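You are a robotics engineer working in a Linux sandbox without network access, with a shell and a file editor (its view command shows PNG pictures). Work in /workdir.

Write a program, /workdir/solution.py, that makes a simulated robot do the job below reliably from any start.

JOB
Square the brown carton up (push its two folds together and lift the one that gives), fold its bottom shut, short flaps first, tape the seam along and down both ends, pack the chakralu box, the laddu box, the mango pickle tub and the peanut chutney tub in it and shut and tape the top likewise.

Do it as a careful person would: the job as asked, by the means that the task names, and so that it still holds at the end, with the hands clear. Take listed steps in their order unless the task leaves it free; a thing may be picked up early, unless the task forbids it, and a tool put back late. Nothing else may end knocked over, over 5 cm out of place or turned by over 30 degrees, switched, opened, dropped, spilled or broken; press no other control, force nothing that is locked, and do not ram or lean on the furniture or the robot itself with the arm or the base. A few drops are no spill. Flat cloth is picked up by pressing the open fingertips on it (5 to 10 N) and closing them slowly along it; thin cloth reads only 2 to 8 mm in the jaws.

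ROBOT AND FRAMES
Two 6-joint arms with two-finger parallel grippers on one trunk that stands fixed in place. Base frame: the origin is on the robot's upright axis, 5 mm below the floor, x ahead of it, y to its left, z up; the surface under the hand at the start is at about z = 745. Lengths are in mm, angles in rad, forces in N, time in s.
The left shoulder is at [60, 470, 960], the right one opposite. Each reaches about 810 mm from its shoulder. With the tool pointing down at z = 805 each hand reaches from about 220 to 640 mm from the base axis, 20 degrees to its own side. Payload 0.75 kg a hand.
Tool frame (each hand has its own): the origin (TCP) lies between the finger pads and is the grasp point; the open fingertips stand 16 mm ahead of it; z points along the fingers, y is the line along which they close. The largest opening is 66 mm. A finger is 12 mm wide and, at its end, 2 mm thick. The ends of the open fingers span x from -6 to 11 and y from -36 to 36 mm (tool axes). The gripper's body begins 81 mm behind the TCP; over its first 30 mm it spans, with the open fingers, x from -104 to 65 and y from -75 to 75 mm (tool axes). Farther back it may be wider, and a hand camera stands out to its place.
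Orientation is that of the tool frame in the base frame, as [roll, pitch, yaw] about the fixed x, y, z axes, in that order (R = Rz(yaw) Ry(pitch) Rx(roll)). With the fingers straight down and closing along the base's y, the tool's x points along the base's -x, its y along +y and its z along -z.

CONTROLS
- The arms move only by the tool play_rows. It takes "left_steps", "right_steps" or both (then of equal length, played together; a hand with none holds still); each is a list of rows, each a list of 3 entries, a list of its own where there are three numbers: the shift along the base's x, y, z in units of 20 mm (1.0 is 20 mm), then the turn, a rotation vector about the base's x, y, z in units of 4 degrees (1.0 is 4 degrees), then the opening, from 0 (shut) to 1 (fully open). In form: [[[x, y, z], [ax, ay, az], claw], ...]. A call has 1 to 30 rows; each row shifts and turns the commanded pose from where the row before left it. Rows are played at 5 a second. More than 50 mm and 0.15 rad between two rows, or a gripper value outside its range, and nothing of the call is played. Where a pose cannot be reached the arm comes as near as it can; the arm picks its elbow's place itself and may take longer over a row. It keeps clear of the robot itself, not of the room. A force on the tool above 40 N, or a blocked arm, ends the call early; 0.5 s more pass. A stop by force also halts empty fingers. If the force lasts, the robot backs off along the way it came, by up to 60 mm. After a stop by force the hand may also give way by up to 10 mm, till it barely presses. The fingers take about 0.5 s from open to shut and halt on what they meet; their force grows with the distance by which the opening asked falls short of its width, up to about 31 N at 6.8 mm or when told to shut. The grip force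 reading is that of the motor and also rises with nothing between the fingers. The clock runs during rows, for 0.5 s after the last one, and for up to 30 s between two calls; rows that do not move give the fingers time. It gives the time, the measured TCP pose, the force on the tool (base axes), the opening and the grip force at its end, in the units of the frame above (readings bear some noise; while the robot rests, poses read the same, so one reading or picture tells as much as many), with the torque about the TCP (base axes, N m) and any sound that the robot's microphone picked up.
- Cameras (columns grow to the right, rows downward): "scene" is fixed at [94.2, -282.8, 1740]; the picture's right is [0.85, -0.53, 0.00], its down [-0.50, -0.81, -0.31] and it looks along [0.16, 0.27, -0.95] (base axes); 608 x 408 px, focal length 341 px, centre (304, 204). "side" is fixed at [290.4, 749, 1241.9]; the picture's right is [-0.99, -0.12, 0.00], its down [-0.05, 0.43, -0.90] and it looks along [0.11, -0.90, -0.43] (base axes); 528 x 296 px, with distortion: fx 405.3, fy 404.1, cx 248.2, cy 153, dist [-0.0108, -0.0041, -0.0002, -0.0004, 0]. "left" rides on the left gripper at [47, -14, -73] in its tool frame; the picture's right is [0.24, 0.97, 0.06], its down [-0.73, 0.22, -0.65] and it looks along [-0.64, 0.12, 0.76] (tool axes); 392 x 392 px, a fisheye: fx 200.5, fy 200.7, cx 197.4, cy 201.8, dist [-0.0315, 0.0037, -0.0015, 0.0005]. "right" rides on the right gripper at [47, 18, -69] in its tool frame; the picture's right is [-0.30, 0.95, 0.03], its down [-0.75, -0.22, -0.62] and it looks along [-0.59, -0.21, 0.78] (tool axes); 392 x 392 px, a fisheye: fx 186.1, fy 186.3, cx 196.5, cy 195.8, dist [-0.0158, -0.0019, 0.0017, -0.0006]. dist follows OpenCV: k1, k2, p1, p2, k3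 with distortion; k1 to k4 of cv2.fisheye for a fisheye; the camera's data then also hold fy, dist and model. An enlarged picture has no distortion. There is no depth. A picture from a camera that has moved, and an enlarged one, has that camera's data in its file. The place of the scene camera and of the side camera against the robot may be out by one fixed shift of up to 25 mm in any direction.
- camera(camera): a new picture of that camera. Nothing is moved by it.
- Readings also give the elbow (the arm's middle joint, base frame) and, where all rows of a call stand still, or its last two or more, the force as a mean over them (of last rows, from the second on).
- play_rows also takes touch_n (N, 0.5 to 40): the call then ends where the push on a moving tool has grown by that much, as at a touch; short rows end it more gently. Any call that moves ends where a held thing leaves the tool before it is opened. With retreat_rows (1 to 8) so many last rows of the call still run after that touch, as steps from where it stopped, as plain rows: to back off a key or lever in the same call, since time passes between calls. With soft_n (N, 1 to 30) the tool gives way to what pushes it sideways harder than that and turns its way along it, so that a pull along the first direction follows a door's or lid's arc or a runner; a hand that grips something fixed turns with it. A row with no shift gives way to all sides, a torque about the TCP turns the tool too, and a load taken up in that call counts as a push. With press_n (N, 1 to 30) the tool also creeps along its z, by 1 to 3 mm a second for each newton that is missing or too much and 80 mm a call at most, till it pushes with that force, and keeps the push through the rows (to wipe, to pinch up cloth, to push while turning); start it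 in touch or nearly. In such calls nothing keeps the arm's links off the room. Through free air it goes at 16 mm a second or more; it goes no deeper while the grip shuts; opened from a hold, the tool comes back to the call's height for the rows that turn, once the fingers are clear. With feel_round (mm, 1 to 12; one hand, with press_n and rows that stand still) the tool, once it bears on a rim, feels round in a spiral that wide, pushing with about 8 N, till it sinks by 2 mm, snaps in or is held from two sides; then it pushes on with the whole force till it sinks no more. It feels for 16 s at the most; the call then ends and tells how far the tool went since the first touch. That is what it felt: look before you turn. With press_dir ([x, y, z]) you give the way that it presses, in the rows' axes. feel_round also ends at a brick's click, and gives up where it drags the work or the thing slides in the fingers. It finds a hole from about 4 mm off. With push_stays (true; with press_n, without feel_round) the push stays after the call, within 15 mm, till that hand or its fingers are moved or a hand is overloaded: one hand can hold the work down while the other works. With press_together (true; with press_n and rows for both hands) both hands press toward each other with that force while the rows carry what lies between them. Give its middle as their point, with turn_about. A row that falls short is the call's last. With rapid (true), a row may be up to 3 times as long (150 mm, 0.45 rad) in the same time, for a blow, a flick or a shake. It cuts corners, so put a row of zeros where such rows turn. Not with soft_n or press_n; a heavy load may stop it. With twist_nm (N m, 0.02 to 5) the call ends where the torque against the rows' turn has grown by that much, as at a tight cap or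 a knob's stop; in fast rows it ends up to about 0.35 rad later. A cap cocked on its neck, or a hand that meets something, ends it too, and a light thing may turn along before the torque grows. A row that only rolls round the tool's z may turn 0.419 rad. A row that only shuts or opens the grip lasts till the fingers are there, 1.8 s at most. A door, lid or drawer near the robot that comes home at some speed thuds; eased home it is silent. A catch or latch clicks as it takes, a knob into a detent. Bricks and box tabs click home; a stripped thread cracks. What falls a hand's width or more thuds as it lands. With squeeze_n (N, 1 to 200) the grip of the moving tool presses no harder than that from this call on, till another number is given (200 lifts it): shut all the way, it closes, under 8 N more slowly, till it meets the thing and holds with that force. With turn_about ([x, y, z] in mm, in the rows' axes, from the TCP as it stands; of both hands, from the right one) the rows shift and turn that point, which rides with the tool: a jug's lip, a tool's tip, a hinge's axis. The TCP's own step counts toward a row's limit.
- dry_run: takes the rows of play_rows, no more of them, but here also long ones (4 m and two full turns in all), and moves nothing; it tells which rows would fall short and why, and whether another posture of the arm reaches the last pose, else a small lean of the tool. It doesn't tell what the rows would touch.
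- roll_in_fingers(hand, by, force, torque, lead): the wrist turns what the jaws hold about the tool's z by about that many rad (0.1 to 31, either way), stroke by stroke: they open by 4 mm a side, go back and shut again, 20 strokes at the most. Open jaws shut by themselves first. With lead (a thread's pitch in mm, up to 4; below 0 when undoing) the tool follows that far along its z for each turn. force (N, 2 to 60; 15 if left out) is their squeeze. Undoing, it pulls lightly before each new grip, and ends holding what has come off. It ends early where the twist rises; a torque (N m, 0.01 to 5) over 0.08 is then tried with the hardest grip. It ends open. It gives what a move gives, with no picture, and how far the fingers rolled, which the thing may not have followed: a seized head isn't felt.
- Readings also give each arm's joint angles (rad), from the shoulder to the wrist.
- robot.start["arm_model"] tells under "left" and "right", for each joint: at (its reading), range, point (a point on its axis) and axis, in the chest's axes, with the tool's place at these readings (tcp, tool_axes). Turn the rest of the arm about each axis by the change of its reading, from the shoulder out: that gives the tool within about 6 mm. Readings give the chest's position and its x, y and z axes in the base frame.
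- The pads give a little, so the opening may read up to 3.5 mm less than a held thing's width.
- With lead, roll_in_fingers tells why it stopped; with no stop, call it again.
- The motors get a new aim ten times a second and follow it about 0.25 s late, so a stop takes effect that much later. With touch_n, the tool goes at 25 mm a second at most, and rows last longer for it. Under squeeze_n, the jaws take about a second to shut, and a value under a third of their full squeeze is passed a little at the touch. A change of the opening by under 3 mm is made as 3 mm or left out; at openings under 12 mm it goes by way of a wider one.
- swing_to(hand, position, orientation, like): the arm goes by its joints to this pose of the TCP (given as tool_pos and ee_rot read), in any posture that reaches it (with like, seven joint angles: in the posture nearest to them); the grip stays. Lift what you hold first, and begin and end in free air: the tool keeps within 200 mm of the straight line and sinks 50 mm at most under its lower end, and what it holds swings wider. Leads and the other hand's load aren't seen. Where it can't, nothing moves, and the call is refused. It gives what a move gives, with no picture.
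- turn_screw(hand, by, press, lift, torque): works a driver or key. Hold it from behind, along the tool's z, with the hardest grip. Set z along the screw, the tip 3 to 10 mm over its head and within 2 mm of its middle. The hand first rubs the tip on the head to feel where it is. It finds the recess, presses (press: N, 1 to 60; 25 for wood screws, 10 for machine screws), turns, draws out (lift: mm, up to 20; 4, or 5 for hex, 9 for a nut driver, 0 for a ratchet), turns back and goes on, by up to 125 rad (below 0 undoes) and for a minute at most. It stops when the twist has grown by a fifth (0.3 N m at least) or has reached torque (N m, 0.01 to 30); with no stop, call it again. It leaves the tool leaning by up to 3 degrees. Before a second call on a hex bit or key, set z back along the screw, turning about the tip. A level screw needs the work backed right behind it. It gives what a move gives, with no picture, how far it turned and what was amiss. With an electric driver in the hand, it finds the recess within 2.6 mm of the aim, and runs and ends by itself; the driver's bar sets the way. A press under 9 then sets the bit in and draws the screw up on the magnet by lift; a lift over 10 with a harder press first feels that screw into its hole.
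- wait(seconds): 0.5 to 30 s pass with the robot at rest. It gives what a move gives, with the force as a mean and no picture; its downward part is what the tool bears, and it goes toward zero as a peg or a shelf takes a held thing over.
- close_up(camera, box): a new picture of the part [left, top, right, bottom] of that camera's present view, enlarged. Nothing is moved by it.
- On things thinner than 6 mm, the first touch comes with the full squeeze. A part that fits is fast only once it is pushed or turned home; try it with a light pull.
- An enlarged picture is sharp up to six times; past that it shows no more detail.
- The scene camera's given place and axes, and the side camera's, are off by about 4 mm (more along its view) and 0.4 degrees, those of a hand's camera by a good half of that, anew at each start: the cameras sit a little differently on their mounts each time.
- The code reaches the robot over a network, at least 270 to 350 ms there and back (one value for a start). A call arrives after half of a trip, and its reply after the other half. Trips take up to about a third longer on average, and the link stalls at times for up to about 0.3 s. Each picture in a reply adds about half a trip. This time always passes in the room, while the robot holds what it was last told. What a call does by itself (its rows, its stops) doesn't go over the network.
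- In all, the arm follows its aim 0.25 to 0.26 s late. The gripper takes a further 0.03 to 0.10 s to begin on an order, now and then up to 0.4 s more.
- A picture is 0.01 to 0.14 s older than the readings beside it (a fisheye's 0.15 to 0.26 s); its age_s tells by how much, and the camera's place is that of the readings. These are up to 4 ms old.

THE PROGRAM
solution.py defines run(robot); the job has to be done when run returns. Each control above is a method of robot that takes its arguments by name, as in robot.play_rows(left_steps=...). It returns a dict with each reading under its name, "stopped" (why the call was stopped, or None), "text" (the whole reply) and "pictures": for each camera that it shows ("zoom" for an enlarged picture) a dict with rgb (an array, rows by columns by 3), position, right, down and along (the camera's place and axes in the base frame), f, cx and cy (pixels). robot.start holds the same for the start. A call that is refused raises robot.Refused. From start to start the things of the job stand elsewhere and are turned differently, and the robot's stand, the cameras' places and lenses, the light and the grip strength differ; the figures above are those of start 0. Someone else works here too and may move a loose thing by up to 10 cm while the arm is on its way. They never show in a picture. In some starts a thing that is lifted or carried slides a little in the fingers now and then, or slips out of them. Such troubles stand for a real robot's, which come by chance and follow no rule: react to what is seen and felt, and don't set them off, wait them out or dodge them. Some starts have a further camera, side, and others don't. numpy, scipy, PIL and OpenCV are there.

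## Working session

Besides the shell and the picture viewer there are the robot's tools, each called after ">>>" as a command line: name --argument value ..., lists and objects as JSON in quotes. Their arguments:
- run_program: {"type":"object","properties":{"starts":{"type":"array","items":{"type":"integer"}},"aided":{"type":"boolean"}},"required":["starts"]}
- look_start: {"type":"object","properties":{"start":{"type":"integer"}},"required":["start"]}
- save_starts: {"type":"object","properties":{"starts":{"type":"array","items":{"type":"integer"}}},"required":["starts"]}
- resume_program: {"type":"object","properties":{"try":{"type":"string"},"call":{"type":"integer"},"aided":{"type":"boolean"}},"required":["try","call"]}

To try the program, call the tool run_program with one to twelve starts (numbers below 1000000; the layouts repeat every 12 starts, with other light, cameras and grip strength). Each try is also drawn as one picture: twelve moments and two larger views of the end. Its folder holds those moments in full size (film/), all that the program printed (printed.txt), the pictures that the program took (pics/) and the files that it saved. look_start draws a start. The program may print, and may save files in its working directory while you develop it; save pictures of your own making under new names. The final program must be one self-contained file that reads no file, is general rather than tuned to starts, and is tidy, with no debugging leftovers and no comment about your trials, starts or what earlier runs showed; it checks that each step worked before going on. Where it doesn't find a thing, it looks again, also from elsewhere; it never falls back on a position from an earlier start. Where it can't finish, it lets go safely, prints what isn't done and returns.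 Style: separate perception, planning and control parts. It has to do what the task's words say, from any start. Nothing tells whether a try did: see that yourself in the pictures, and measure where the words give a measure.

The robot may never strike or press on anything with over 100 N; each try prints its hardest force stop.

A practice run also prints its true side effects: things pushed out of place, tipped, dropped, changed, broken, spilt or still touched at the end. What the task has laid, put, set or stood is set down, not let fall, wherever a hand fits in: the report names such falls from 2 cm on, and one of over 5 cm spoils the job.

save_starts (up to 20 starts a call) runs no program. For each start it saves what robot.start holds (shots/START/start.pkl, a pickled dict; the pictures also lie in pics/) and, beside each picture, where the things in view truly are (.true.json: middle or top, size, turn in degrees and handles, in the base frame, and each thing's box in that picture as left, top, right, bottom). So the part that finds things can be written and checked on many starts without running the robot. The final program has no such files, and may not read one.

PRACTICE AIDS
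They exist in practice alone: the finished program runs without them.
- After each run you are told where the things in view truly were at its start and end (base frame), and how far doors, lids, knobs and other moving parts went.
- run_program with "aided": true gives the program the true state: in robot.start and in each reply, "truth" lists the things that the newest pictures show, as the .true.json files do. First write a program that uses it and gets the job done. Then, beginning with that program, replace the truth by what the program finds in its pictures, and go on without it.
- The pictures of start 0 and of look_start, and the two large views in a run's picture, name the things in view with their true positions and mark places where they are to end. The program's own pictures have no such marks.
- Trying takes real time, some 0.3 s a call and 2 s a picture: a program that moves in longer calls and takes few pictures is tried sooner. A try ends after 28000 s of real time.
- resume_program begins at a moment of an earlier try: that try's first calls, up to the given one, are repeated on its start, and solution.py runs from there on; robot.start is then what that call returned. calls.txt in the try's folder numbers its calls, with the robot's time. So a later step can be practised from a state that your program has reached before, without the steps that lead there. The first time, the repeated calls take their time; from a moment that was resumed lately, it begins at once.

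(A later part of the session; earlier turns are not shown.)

View /workdir/v/m.png

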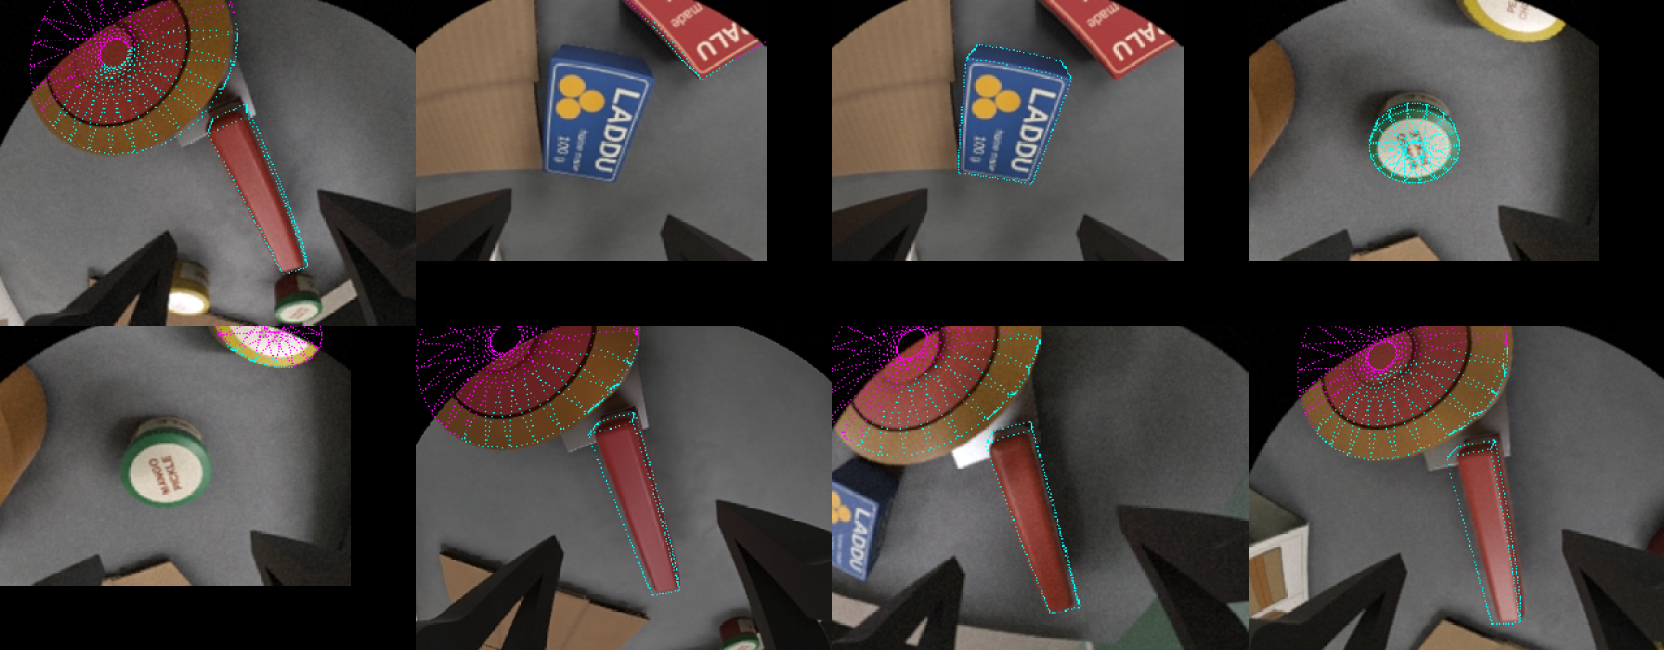

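```bash
cd /workdir && ls && ls s src && wc -l s/* src/*
```

```text
__pycache__
cal.pkl
cal073.pkl
cal1.py
cal2.py
fake.py
fr.py
go.sh
last.sh
mk.sh
mont.py
nl.py
ol.py
old
pics
runs
s
shots
solution.py
src
start0
t1.py
t2.py
t3.py
t4.py
t5.py
t6.py
tips.py
tl.py
tr.py
v
s:
a_geo.py
b_models.py
c_vision.py

src:
cam.py
ctl.py
dev.py
e1.py
e_chain.py
e_gun.py
e_long.py
e_out.py
e_shift.py
e_short.py
e_sq.py
e_t1.py
e_tape1.py
e_tape2.py
eg.py
job.py
kin.py
model.py
plan.py
rig0.py
things.py
truth.py
   154 s/a_geo.py
   194 s/b_models.py
   194 s/c_vision.py
    47 src/cam.py
   187 src/ctl.py
    97 src/dev.py
    50 src/e1.py
     8 src/e_chain.py
    35 src/e_gun.py
    41 src/e_long.py
    19 src/e_out.py
    15 src/e_shift.py
    21 src/e_short.py
    33 src/e_sq.py
    24 src/e_t1.py
    13 src/e_tape1.py
    24 src/e_tape2.py
    15 src/eg.py
   312 src/job.py
   134 src/kin.py
    59 src/model.py
   149 src/plan.py
    80 src/rig0.py
    77 src/things.py
    45 src/truth.py
  2027 total
```

```bash
cd /workdir && cat s/a_geo.py s/b_models.py
```

```text
"""Squares up a carton, shuts and tapes its bottom, packs four goods in it, and shuts and tapes its top.

The parts, in order: geometry, models, perception, planning, control, and the job that ties them together.
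Lengths are in mm and forces in N. Angles are in degrees, but for those of the joints.
"""
import collections
import copy
import itertools
import math

import cv2
import numpy as np
from scipy.optimize import least_squares
from scipy.spatial.transform import Rotation


class Failed(Exception):
    """A step could not be done as planned."""


# ====================================================================== geometry

X, Y, UP = np.eye(3)


def vec(*values):
    return np.array(values, float)


def unit(v):
    v = np.asarray(v, float)
    return v / np.maximum(np.linalg.norm(v, axis=-1, keepdims=True), 1e-12)


def sin(angle):
    return math.sin(math.radians(angle))


def cos(angle):
    return math.cos(math.radians(angle))


def wrap(angle, period=360):
    return (angle + period / 2) % period - period / 2


def from_rotvec(w):
    return cv2.Rodrigues(np.asarray(w, float))[0]


def rotvec(axes):
    return Rotation.from_matrix(axes).as_rotvec()


def rot(axis, angle):
    return from_rotvec(unit(axis) * math.radians(angle))


def tool_axes(pointing, closing):
    z = unit(pointing)
    y = unit(np.asarray(closing, float) - z * np.dot(z, closing))
    return np.column_stack([np.cross(y, z), y, z])


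class Frame:
    """A place with three axes."""

    def __init__(self, origin, axes):
        self.origin, self.axes = np.asarray(origin, float), np.asarray(axes, float)

    @property
    def yaw(self):
        return math.degrees(math.atan2(self.axes[1, 0], self.axes[0, 0]))

    def point(self, local):
        return self.origin + np.asarray(local, float) @ self.axes.T

    def local(self, point):
        return (point - self.origin) @ self.axes

    def but(self, **changes):
        """A copy that differs in these attributes."""
        other = copy.copy(self)
        other.__dict__.update(changes)
        return other

    def moved(self, shift, turn=0.0):
        return self.but(origin=self.origin + shift, axes=rot(UP, turn) @ self.axes)

    def outer(self, frame):
        """A frame that is given in this one, told from outside."""
        return frame.but(origin=self.point(frame.origin), axes=self.axes @ frame.axes)

    def inner(self, frame):
        """An outside frame, told in this one."""
        return frame.but(origin=self.local(frame.origin), axes=self.axes.T @ frame.axes)


class Boxes:
    """A solid made of boxes, each given by its centre, axes and half sizes."""

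    def __init__(self, boxes):
        self.centres, self.axes, self.halves = (np.array(column, float) for column in zip(*boxes))

    def __iter__(self):
        return zip(self.centres, self.axes, self.halves)

    def placed(self, frame):
        return Boxes(zip(frame.point(self.centres), frame.axes @ self.axes, self.halves))

    def lowest(self):
        return (self.centres[:, 2] - (np.abs(self.axes[:, 2]) * self.halves).sum(1)).min()

    def turned_in(self, vectors):
        """The vectors in the axes of each box."""
        return (vectors @ self.axes.transpose(1, 0, 2).reshape(3, -1)).reshape(vectors.shape[:-1] + self.halves.shape)

    def distance(self, points):
        """Signed distance from each point to the solid."""
        d = np.abs(self.turned_in(points) - np.einsum('bi,bij->bj', self.centres, self.axes)) - self.halves
        return (np.linalg.norm(np.maximum(d, 0), axis=-1) + np.minimum(d.max(-1), 0)).min(-1)

    def hit(self, origin, rays):
        """The multiple of each ray at which it first meets the solid; infinite where it misses."""
        start = np.einsum('bi,bij->bj', origin - self.centres, self.axes)
        rays = self.turned_in(rays) + 1e-12
        a, b = (-self.halves - start) / rays, (self.halves - start) / rays
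        near, far = np.minimum(a, b).max(-1), np.maximum(a, b).min(-1)
        return np.where((near <= far) & (far > 0), near, np.inf).min(-1)

    def marks(self, step):
        """Marks along all edges: rows of the box's number, the edge's axis and the place in half sizes."""
        marks = []
        for number, half in enumerate(self.halves):
            for axis in range(3):
                count = int(2 * half[axis] / step + 0.25)
                marks += [(number, axis, *corner[:axis], (2 * k + 1) / count - 1, *corner[axis:])
                          for k in range(count) for corner in itertools.product((-1, 1), repeat=2)]
        return np.array(marks)

    def at(self, marks):
        """The places of the marks."""
        number = marks[:, 0].astype(int)
        return self.centres[number] + np.einsum('nij,nj->ni', self.axes[number], marks[:, 2:] * self.halves[number])


def block(centre, half, yaw=0.0):
    return [(centre, rot(UP, yaw), half)]


def cylinder(centre, radius, half_height, count=8):
    """An upright cylinder as boxes that cross at its axis."""
    half = radius * 0.993, radius * math.tan(math.pi / 2 / count), half_height
    return [(centre, rot(UP, 180 * k / count), half) for k in range(count)]
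# ======================================================================== models

LENGTH, WIDTH, CARD, FLAP, SLOT = 220.0, 150.0, 3.6, 76.0, 3.0
LONG_HINGE, SHORT_HINGE = 50.5, 46.5
END, SIDE = LENGTH / 2 + CARD, WIDTH / 2 + CARD
NEAR, RIGHT, FAR, LEFT = range(4)
OPENING = 66.0


class Thing(Frame):
    """Something on the table. Its shape is the part that has its colour; its grain is the size of that part's details."""
    colour, grain = None, 5.0

    def shape(self):
        raise NotImplementedError

    def solid(self):
        return self.shape()

    def rested(self, table):
        return self.moved(UP * (table - self.solid().lowest()))


class Carton(Thing):
    """Four walls with a flap at each end of each. Its x runs along the long walls, its z towards flaps[0].
    The skew is the angle between the walls; a flap's angle is 0 in line with its wall and 90 when shut."""
    colour, grain = 'brown', 6.0

    def __init__(self, origin, axes, skew):
        super().__init__(origin, axes)
        self.skew, self.flaps = skew, np.zeros((2, 4))

    def shape(self):
        a, b = LENGTH * X, WIDTH * vec(cos(self.skew), sin(self.skew), 0)
        walls, flaps = [], ([], [])
        for k, (middle, edge) in enumerate(((-b, a), (a, b), (b, -a), (-a, -b))):
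            size, hinge = (WIDTH, SHORT_HINGE) if k % 2 else (LENGTH, LONG_HINGE)
            along = edge / size
            out = vec(along[1], -along[0], 0)
            middle = (middle + out * CARD) / 2
            walls.append((middle, np.array([along, UP, out]).T, (size / 2, hinge, CARD / 2)))
            for end, up in enumerate((UP, -UP)):
                s, c = sin(self.flaps[end, k]), cos(self.flaps[end, k])
                axes = np.array([along, up * c - out * s, up * s + out * c]).T
                flaps[end].append((middle + hinge * up + axes[:, 1] * FLAP / 2, axes, (size / 2 - SLOT, FLAP / 2, CARD / 2)))
        return Boxes(flaps[0] + walls + flaps[1]).placed(self)

    def flipped(self):
        """The same carton, told from its other end."""
        return self.but(axes=self.axes @ rot(X, 180), skew=180 - self.skew, flaps=self.flaps[::-1][:, [FAR, RIGHT, NEAR, LEFT]])

    def folded(self, which, angles):
        flaps = self.flaps.copy()
        flaps[0, which] = angles
        return self.but(flaps=flaps)


class Good(Thing):
    """A box, whose x runs along its length, or a tub, which is known by its coloured lid."""

    def __init__(self, colour, size):
        super().__init__(np.zeros(3), np.eye(3))
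        self.colour, self.size, self.is_tub = colour, vec(*size), size[0] == size[1]
        self.grain = 3.0 if self.is_tub else 4.0

    def shape(self):
        if self.is_tub:
            return Boxes(cylinder(UP * (self.size[2] / 2 - 5), self.size[0] / 2, 5)).placed(self)
        return self.solid()

    def solid(self):
        half = self.size / 2
        return Boxes(cylinder(np.zeros(3), half[0], half[2], 4) if self.is_tub else block(np.zeros(3), half)).placed(self)


GOODS = {'chakralu box': Good('red', (86, 55.5, 38.5)), 'laddu box': Good('blue', (81, 53, 36.5)),
         'mango pickle tub': Good('green', (54.5, 54.5, 39)), 'peanut chutney tub': Good('yellow', (54.5, 54.5, 39))}


class Gun(Thing):
    """The tape gun. Its x points to its nose, its z up as it lies."""
    colour = 'warm'
    GRIP, ROLLER, ROLL, MASS = vec(-56, -17, -8), vec(141.5, -50.5, 2), vec(36, 10, 1), vec(20, 0, -3)
    ROLLER_RADIUS, WEIGHT = 12.0, 2.5
    HANDLE = block((-88, -17, 0), (64, 9.8, 14))

    def shape(self):
        return Boxes(self.HANDLE + cylinder(self.ROLL, 53.6, 25, 12)).placed(self)

    def solid(self):
        return Boxes(self.HANDLE + cylinder(self.ROLL, 54, 29, 4) + block((118, -36, 0), (42, 18, 29), -32)).placed(self)

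    def balls(self):
        handle = [(x, -17, 0, 19) for x in (-140, -115, -90, -65, -40)]
        roll = [(*(self.ROLL + rot(UP, a) @ X * 28), 33) for a in range(0, 360, 60)]
        nose = [(x, y, z, r) for x, y, r in ((141.5, -50.5, 13), (122, -38, 16), (100, -26, 20)) for z in (-16, 0, 16)]
        balls = np.array(handle + roll + nose)
        return np.column_stack([self.point(balls[:, :3]), balls[:, 3]])

    def rested(self, table):
        rims = (self.ROLLER, self.ROLLER_RADIUS, 29), (self.ROLL, 54, 26)
        feet = [(x + r * cos(a), y + r * sin(a), -z) for (x, y, _), r, z in rims for a in range(0, 360, 20)]
        return self.moved(UP * (table - self.point(feet)[:, 2].min()))


class Leaflet(Thing):
    """The leaflet that leans behind the work. Its origin is the middle of its lower edge."""
    colour, grain = 'white', 7.0

    def shape(self):
        axes = rot(X, 57)
        return Boxes([(axes @ vec(0, 148.5, 1), axes, (210, 148.5, 1))]).placed(self)


class Arm:
    """The kinematics of one arm."""
    UPPER, CRANK, FORE, HAND = 305.9, 0.1965, 300.0, 200.0
    LOW = vec(-3.054, -1.815, 0.035, -3.054, -1.832, -3.054)
    HIGH = vec(3.054, 1.221, 3.106, 3.054, 2.199, 3.054)

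    def __init__(self, side, shift=(0, 0, 0), tilt=(0, 0)):
        self.side = side
        self.shoulder, self.base = vec(60, 470 * side, 959.8) + shift, from_rotvec(np.radians([*tilt, 0]))
        self.signs = vec(-side, 1, 1, -side, 1, -side)

    @staticmethod
    def turns(axis, angles):
        """Rotations about y (axis 1) or z (axis 2), as many as there are angles."""
        i, j = (axis + 1) % 3, (axis + 2) % 3
        turns = np.zeros(np.shape(angles) + (3, 3))
        turns[..., axis, axis] = 1
        turns[..., i, i] = turns[..., j, j] = np.cos(angles)
        turns[..., j, i] = np.sin(angles)
        turns[..., i, j] = -turns[..., j, i]
        return turns

    def links(self, q):
        """For one posture or many: the elbow's, wrist's and tool's places, and the axes after joints 1, 4 and 6."""
        a = (q * self.signs).T
        waist = self.base @ self.turns(2, a[0])
        elbow = self.shoulder + (waist @ self.turns(1, a[1] + self.CRANK))[..., 2] * self.UPPER
        fore = waist @ self.turns(1, a[1] + a[2]) @ self.turns(2, a[3])
        wrist = elbow + fore[..., 2] * self.FORE
        tool = fore @ self.turns(1, a[4]) @ self.turns(2, a[5])
        return elbow, wrist, wrist + tool[..., 2] * self.HAND, waist, fore, tool

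    def tool(self, q):
        return Frame(*self.links(q)[2::3])

    def torques(self, q, point, force):
        """The torque (N m) about each joint of a force that acts at a point."""
        elbow, wrist, _, waist, fore, tool = self.links(q)
        pivots = np.array([self.shoulder, self.shoulder, elbow, wrist, wrist, wrist])
        axes = np.array([waist[:, 2], waist[:, 1], waist[:, 1], fore[:, 2], fore[:, 1], tool[:, 2]])
        return (np.cross(point - pivots, force / 1000) * axes).sum(1) * self.signs

    def own_torques(self, q):
        """The torque (N m) of the arm's own weight about each joint."""
        elbow, wrist, _, _, _, tool = self.links(q)
        masses = (7.85, (self.shoulder + 2 * elbow) / 3, 2), (6.87, (elbow + wrist) / 2, 3), (8.83, wrist + tool @ vec(-12, 0, 90), 6)
        return sum(self.torques(q, centre, -UP * weight) * (np.arange(6) < joints) for weight, centre, joints in masses)

    def postures(self, tool):
        """The joint angles that put the tool there, with the wrist bent either way."""
        w = (tool.origin - tool.axes[:, 2] * self.HAND - self.shoulder) @ self.base
        c = (w @ w - self.UPPER ** 2 - self.FORE ** 2) / (2 * self.UPPER * self.FORE)
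        if abs(c) > 1:
            return []
        bend = math.acos(c)
        lean = math.atan2(math.hypot(w[0], w[1]), w[2]) - math.atan2(self.FORE * math.sin(bend), self.UPPER + self.FORE * c)
        first = math.atan2(w[1], w[0]), lean - self.CRANK, bend + self.CRANK
        m = (self.base @ self.turns(2, first[0]) @ self.turns(1, lean + bend)).T @ tool.axes
        tilt = math.acos(min(1.0, max(-1.0, m[2, 2])))
        return [vec(*first, math.atan2(s * m[1, 2], s * m[0, 2]), s * tilt, math.atan2(s * m[2, 1], -s * m[2, 0])) * self.signs for s in (1, -1)]

    def posture(self, tool, near):
        """Of the postures, the one that is next to the given one; None if the tool cannot get there."""
        return min((near + wrap(q - near, 2 * math.pi) for q in self.postures(tool)), key=lambda q: np.abs(q - near).sum(), default=None)

    def margin(self, q):
        return min((q - self.LOW).min(), (self.HIGH - q).min())

    def balls(self, q, width, cargo=()):
        """The arm and what it carries as balls: postures x balls x (place, radius)."""
        fingers = ((12, 0, 5, 1.5, 3.5), (3, -3, 8, 3.5, 5), (-10, -6, 10, 6.5, 7), (-26, -9, 12, 10, 10.5), (-46, -14, 16, 14, 14.5), (-66, -14, 16, 14, 14.5))
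        hand = [(x, side * (width / 2 + y), z, r) for z, *xs, y, r in fingers for x in xs for side in (-1, 1)]
        hand += [(x, y, -87, 16) for x in (-14, 14) for y in (-61, -37, -12, 12, 37, 61)]
        hand += [(x, y, z, 17) for x, z in ((-97, -112), (-76, -121)) for y in (-8, 8)]
        hand += [(50, -16 * self.side, -77, 16), (-48, 0, -125, 18), (0, 0, -120, 33), (0, 0, -155, 35), (0, 0, -195, 35)]
        hand = np.array(hand + list(cargo))
        elbow, wrist, place, _, _, axes = self.links(np.atleast_2d(q))
        arm = [wrist + (elbow - wrist) * t for t in np.linspace(0.12, 1, 7)] + [elbow + (self.shoulder - elbow) * t for t in (0.2, 0.4)]
        centres = np.concatenate([place[:, None] + hand[:, :3] @ axes.transpose(0, 2, 1), np.stack(arm, 1)], 1)
        return np.dstack([centres, np.tile(np.r_[hand[:, 3], [40.0] * len(arm)], (len(centres), 1))])
```

```bash
cd /workdir && cat s/c_vision.py nl.py t6.py
```

```text
# ==================================================================== perception

class View(Frame):
    """A picture, with its camera's place and lens, and with what is known to stand in its way."""
    HUES = {'brown': (30, 26, 0.2), 'warm': (14, 30, 0.44), 'red': (2, 20, 0.35), 'blue': (222, 30, 0.25),
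            'green': (135, 45, 0.25), 'yellow': (49, 14, 0.42)}

    def __init__(self, picture, grey=1.0):
        left, _, right = np.linalg.svd(np.column_stack([picture['right'], picture['down'], picture['along']]))
        super().__init__(picture['position'], left @ right)
        self.rgb = np.float32(picture['rgb'] / grey)
        self.size = vec(*self.rgb.shape[1::-1])
        self.focal, self.centre = vec(picture['f'], picture.get('fy', picture['f'])), vec(picture['cx'], picture['cy'])
        self.fisheye = np.r_[picture['dist'][::-1], 1.0] if picture.get('model') == 'fisheye' else None
        self.balls, self.screens, self.maps = np.zeros((0, 4)), [], {}

    def project(self, points):
        d = self.local(points)
        if self.fisheye is None:
            return d[..., :2] / np.maximum(d[..., 2:], 1e-3) * self.focal + self.centre
        angle = np.arctan2(np.hypot(d[..., :1], d[..., 1:2]), d[..., 2:])
        return unit(d[..., :2]) * angle * np.polyval(self.fisheye, angle ** 2) * self.focal + self.centre

    @staticmethod
    def sample(image, pixels):
        """The image's values at rows of pixels."""
        parts = np.array_split(np.float32(pixels - 0.5), 1 + len(pixels) // 30000)
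        return np.concatenate([cv2.remap(image, part, None, cv2.INTER_LINEAR, borderMode=cv2.BORDER_REPLICATE) for part in parts])

    def sees(self, points):
        """Which of the points lie in the picture with nothing before them."""
        pixels, rays = self.project(points), points - self.origin
        seen = ((pixels > 4) & (pixels < self.size - 4)).all(-1) & (unit(rays) @ self.axes[:, 2] > 0.55)
        centres = self.balls[:, :3] - self.origin
        along = np.clip(unit(rays) @ centres.T, 0, np.linalg.norm(rays, axis=-1, keepdims=True))
        off = (centres ** 2).sum(1) - along * (2 * unit(rays) @ centres.T - along)
        seen &= (off > (self.balls[:, 3] + 4) ** 2)[:, np.linalg.norm(centres, axis=1) > self.balls[:, 3] + 10].all(-1)
        for screen in self.screens:
            seen &= screen.hit(self.origin, rays) > 1
        return seen

    def grey(self, points):
        """The colour of the table: that of the bluer part of what is seen at these points."""
        colours = self.sample(self.rgb, self.project(points[None, self.sees(points)]))[0] + 1
        warmth = colours[:, 0] / colours[:, 2]
        return np.median(colours[warmth <= np.percentile(warmth, 40)], axis=0)

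    def likeness(self, colour):
        """How surely each pixel has the colour, from 0 to 1."""
        if colour not in self.maps:
            hue, saturation, value = cv2.split(cv2.cvtColor(cv2.GaussianBlur(self.rgb, (0, 0), 0.8), cv2.COLOR_RGB2HSV))
            saturation = saturation * value / (value + 0.05)
            if colour == 'white':
                like = np.clip((value - 1.1) / 0.4, 0, 1) * np.clip((0.3 - saturation) / 0.1, 0, 1)
            else:
                middle, span, least = self.HUES[colour]
                like = np.clip((span - np.abs(wrap(hue - middle))) / 8 + 0.5, 0, 1) * np.clip((saturation - least) / 0.16 + 0.5, 0, 1)
            self.maps[colour] = cv2.morphologyEx(np.float32(like), cv2.MORPH_CLOSE, np.ones((5, 5)))
        return self.maps[colour]

    def outline(self, shape, marks):
        """Those of the marks that stand against the background, their places and the way out of the shape at each."""
        number, axis = marks[:, :2].astype(int).T
        points = shape.at(marks)
        out = unit(np.cross(points - self.origin, shape.axes[number, :, axis]))
        out *= np.sign(((points - shape.centres[number]) * out).sum(1))[:, None]
        for gap in (0.1, 3, 8):
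            free = np.isinf(shape.hit(self.origin, points + out * gap - self.origin))
            marks, points, out = marks[free], points[free], out[free]
        return marks, points, out

    def edges(self, thing, marks, radius):
        """Seeks the thing's outline within so many pixels of where it should be."""
        shape = thing.shape()
        marks, points, out = self.outline(shape, marks)
        seen = self.sees(points)
        marks, points, out = marks[seen], points[seen], out[seen]
        pixels = self.project(points)
        if not seen.any():
            return Edges(marks, pixels, pixels, 0)
        along = unit(self.project(points + shape.axes[marks[:, 0].astype(int), :, marks[:, 1].astype(int)]) - pixels)
        across = along[:, ::-1] * (-1, 1)
        across *= np.sign(((self.project(points + out) - pixels) * across).sum(1))[:, None]

        def profile(image, steps):
            line = pixels[:, None] + across[:, None] * steps[:, None]
            return sum(self.sample(image, line + k * along[:, None]) for k in (-1, 0, 1)) / 3

        steps = np.arange(-radius - 3.0, radius + 3.1)
        like = profile(self.likeness(thing.colour), steps)
        fall = sum(like[:, 3 - k:len(steps) - 3 - k] - like[:, 3 + k:len(steps) - 3 + k] for k in (1, 2, 3)) / 3
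        pixels = pixels + across * steps[3 + fall.argmax(1), None]
        for _ in range(2):
            colours = profile(self.rgb, np.linspace(-3, 3, 13))
            tint = colours - colours.mean(-1, keepdims=True)
            tint -= tint[:, -2:].mean(1, keepdims=True)
            inside = tint[:, :2].mean(1, keepdims=True)
            share = np.clip((tint * inside).sum(-1) / ((inside ** 2).sum(-1) + 1e-6), 0, 1)
            pixels = pixels + across * np.clip((share.mean(1, keepdims=True) - 0.5) * 6.5, -1, 1)
        found = fall.max(1) > 0.35
        return Edges(marks[found], pixels[found], across[found], len(found))

    def misfit(self, shape, edges):
        """How many pixels the shape's outline lies outside each edge that was found for it."""
        return ((self.project(shape.at(edges.marks)) - edges.pixels) * edges.across).sum(1)


Edges = collections.namedtuple('Edges', 'marks pixels across sought')


def search(view, guesses, reach):
    """Slides each of the guesses so far about the table, and gives the one with the most contrast along its outline."""
    like, grain = view.likeness(guesses[0].colour), guesses[0].grain
    count = int(reach / grain)
    grid = np.mgrid[-count:count + 1, -count:count + 1, :1].reshape(3, -1).T * grain
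    for screen in view.screens:
        grid = grid[(screen.distance(guesses[0].origin + grid) > 10) | ~grid.any(1)]
    best = -1.0, None
    for guess in guesses:
        shape = guess.shape()
        _, points, out = view.outline(shape, shape.marks(2.5 * grain))
        inside, outside = points - 0.9 * grain * out, points + 0.9 * grain * out
        shifts = grid
        for stride, keep in ((1 + len(points) // 14, 400), (1, 1)):
            within, without = (view.sample(like, view.project(shifts[:, None] + ring[::stride])) for ring in (inside, outside))
            contrast = (within * (1.2 - without)).mean(1)
            shifts = shifts[np.argsort(-contrast)[:keep]]
        if contrast.max() > best[0]:
            best = contrast.max(), guess.moved(shifts[0])
    return best[1]


def fit(build, spread, radii=(10, 5, 3)):
    """Finds the numbers for which build gives a thing and views of it that agree; spread is how large each may well be.
    Gives the numbers and, for each view, how many marks of the outline were found in their place and how many were sought."""
    spread, x = np.asarray(spread, float), np.zeros(len(spread))
    thing, views = build(x)
    marks = thing.shape().marks(thing.grain)
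    for radius in radii:
        edges = [view.edges(thing, marks, radius) for view in views]

        def misfits(values):
            trial, seen_from = build(values * spread)
            shape = trial.shape()
            return [view.misfit(shape, found) for view, found in zip(seen_from, edges)]

        def residuals(values):
            misfit = np.concatenate(misfits(values)) * 5 / radius
            return np.r_[np.sign(misfit) * np.sqrt(np.log1p(misfit ** 2)), values]

        x = least_squares(residuals, x, method='lm', ftol=1e-4, max_nfev=12 * (len(x) + 1)).x
        thing, views = build(x * spread)
    return x * spread, np.array([((np.abs(misfit) < 2).sum(), found.sought) for misfit, found in zip(misfits(x), edges)])


class Calibration:
    """How an arm and its camera truly stand against what is read: offsets of the joints, of the base and of the camera."""
    SPREAD = (0.4, 0.5, 0.5, 1.5, 1.5, 3.5) + (3, 3, 3, 0.25, 0.25) + (3, 3, 3, 0.25, 0.25, 0.25)

    def __init__(self, side, mount, values=(0,) * len(SPREAD)):
        self.mount = mount
        self.offsets, self.arm, self.lens = np.radians(values[:6]), Arm(side, values[6:9], values[9:11]), nudged(mount, values[11:])

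    def camera(self, joints):
        return self.arm.tool(joints + self.offsets).outer(self.lens)


def nudged(frame, values):
    """The frame, shifted by the first three of the values and turned by the others."""
    return frame.but(origin=frame.origin + values[:3], axes=from_rotvec(np.radians(values[3:])) @ frame.axes)


def seen_from(view, camera):
    """A hand's view, with the camera and the fingers before it put elsewhere."""
    balls = np.column_stack([camera.point(view.local(view.balls[:, :3])), view.balls[:, 3]])
    return view.but(origin=camera.origin, axes=camera.axes, balls=balls)


def calibrate(carton, scene, shots):
    """From views of the flat carton: its place, the scene camera's offsets and each arm's calibration.
    The shots are a list of (joint readings, view) for each calibration that is to be made."""
    spreads = [[15, 15, 15, 3], [15] * 3 + [0.4] * 3] + [Calibration.SPREAD] * len(shots)

    def unpack(x):
        place, offsets, *values = np.split(x, np.cumsum([len(spread) for spread in spreads[:-1]]))
        return carton.moved(place[:3], place[3]), offsets, [Calibration(old.arm.side, old.mount, own) for old, own in zip(shots, values)]

    def build(x):
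        thing, offsets, arms = unpack(x)
        return thing, [nudged(scene, offsets)] + [seen_from(view, arm.camera(joints))
                                                  for arm, own in zip(arms, shots.values()) for joints, view in own]

    x, counts = fit(build, np.concatenate(spreads), radii=(35, 22, 12, 6, 3))
    return unpack(x), counts
# offline helpers on the new code base
import sys, json, pickle, glob, os, time
for _f in sorted(glob.glob('/workdir/s/[a-h]_*.py')): exec(compile(open(_f).read(), _f, 'exec'))
from PIL import Image
np.set_printoptions(precision=1,suppress=True,linewidth=200)
def log(*a): pass
def pic(f):
    d=json.load(open(f[:-4]+'.json')); d['rgb']=np.array(Image.open(f).convert('RGB')); return d
def calls(run):
    out=[]
    with open(run+'/calls.pkl','rb') as f:
        while True:
            try: out.append(pickle.load(f))
            except EOFError: break
    return out
def truths(i):
    T={}
    for f in glob.glob(f'/workdir/shots/{i}/pics/*.true.json'):
        for t in json.load(open(f))['things']: T[t['name'].replace('brown carton ','')]=t
    for c in calls(f'/workdir/runs/073_start{i}'):
        for t in c[3].get('truth') or []: T[t['name'].replace('brown carton ','')]=t
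    return T
PANELS=[f'{s} bottom flap' for s in('front','right','back','left')]+['brown carton','right wall','back wall','left wall']+[f'{s} top flap' for s in('front','right','back','left')]
def flat_truth(T):
    c=Carton((400,0,750),rot(UP,-90)@rot(X,90),2); k=[i for i,n in enumerate(PANELS) if n in T]; b=np.array([T[PANELS[i]]['centre'] for i in k])
    x=least_squares(lambda x:(c.moved(x[:3],x[3]).shape().centres[k]-b).ravel(),np.zeros(4)).x
    return c.moved(x[:3],x[3])
def draw(view,*things,gain=90):
    im=np.clip(view.rgb*gain,0,255).astype(np.uint8).copy()
    for t in things:
        s=t.shape(); m=s.marks(t.grain/2); p=s.at(m); p=p[s.hit(view.origin,p-view.origin)>0.999]
        for u,ok in zip(view.project(p),view.sees(p)):
            if (u>=0).all() and (u<view.size).all(): im[int(u[1]),int(u[0])]=(0,255,255) if ok else (255,0,255)
    return im
def sheet(ims,cols=3,scale=1,f='v/m.png'):
    ims=[np.dstack([np.uint8(i*255)]*3) if i.ndim==2 else i for i in ims]
    w=max(i.shape[1] for i in ims); h=max(i.shape[0] for i in ims); M=np.zeros((h*-(-len(ims)//cols),w*cols,3),np.uint8)
    for k,i in enumerate(ims): M[k//cols*h:k//cols*h+i.shape[0],k%cols*w:k%cols*w+i.shape[1]]=i
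    Image.fromarray(cv2.resize(M,None,fx=scale,fy=scale,interpolation=cv2.INTER_AREA)).save('/workdir/'+f)
def lastrun(k=1): return sorted(glob.glob('/workdir/runs/*'),key=os.path.getmtime)[-k]
GRID=np.array([(x,y,740.) for x in range(320,640,15) for y in range(-500,450,15)])
def readq(r,h):
    A=Arm(1 if h=='left' else -1); q=np.delete(np.array(r[h+'_joint angles'],float),2)
    return A.posture(Frame(r[h+'_tool_pos'],Rotation.from_euler('xyz',r[h+'_ee_rot']).as_matrix()),q)
def pictures(run):
    "(call number, camera, picture, last readings, last truth) of each picture that the program took"
    fs=[f for f in sorted(glob.glob(run+'/pics/*.png'),key=lambda f:int(os.path.basename(f).split('_')[0])) if '/000_' not in f]; out=[]
    for n,name,kw,r in calls(run):
        if 'left_tool_pos' in r: last=r
        if name in('camera','close_up'):
            p=dict(next(iter(r['pictures'].values())),file=fs[len(out)]); out.append((n,kw['camera'],p,last,{t['name'].replace('brown carton ',''):t for t in r.get('truth') or []}))
    return out
_G={}
def view_of(p,cam='scene'):
    f=os.path.dirname(p['file'])+f'/000_{cam}.png'
    if f not in _G: _G[f]=View(pic(f)).grey(GRID)
    return View(dict(p,rgb=np.array(Image.open(p['file']).convert('RGB'))),_G[f])
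def true_carton(T,up=UP):
    S=('front','right','back','left'); sk=[T[k]['now'] for k in('left wall','right wall') if k in T]+[180-T[k]['now'] for k in('back wall',) if k in T]
    k=[i for i,n in enumerate(PANELS) if n in T]
    if not sk or len(k)<4: return None
    c=Carton((0,0,0),np.eye(3),sk[0]); c.flaps=np.array([[T.get(f'{s} {e} flap',{}).get('now',0) for s in S] for e in('bottom','top')],float)
    P=c.shape().centres[k]; Q=np.array([T[PANELS[i]]['centre'] for i in k],float)
    F=Rotation.align_vectors(Q-Q.mean(0),P-P.mean(0))[0].as_matrix(); c=c.but(origin=Q.mean(0)-F@P.mean(0),axes=F)
    return c if F[:,2]@up>-0.3 else c.flipped()
from nl import *
c0,off,cals=pickle.load(open('cal073.pkl','rb'))[11]; tc=flat_truth(truths(11)); table=c0.solid().lowest(); ims=[]; D=[]
for run in ('050','052','053','066','068'):
    seen=None
    for n,cam,p,r,T in pictures(f'runs/{run}_start11'):
        t=true_carton(T)
        if cam!='scene' or t is None: continue
        t=c0.outer(tc.inner(t)); v=nudged(view_of(p),off)
        if np.linalg.norm(v.project(t.origin)-v.size/2)>90 or v.focal[0]>1300: continue
        v.balls=np.vstack([a.arm.balls(readq(r,h)+a.offsets,r[h+'_gripper_width'])[0] for h,a in zip(('left','right'),cals)])
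        s=t.shape(); vis=v.sees(s.at(s.marks(10))).mean()
        key=np.r_[t.flaps[0],t.origin,vis*100]
        if vis<0.6 or (seen is not None and np.abs(key-seen).max()<12): continue
        seen=key; D.append((run,n,v,t)); ims.append(draw(v,t,gain=110)[:,100:508]); print(run,n,t.flaps[0],t.skew,'%.2f'%vis)
pickle.dump(D,open('/tmp/states.pkl','wb')); sheet(ims[:15],5,0.9)
```

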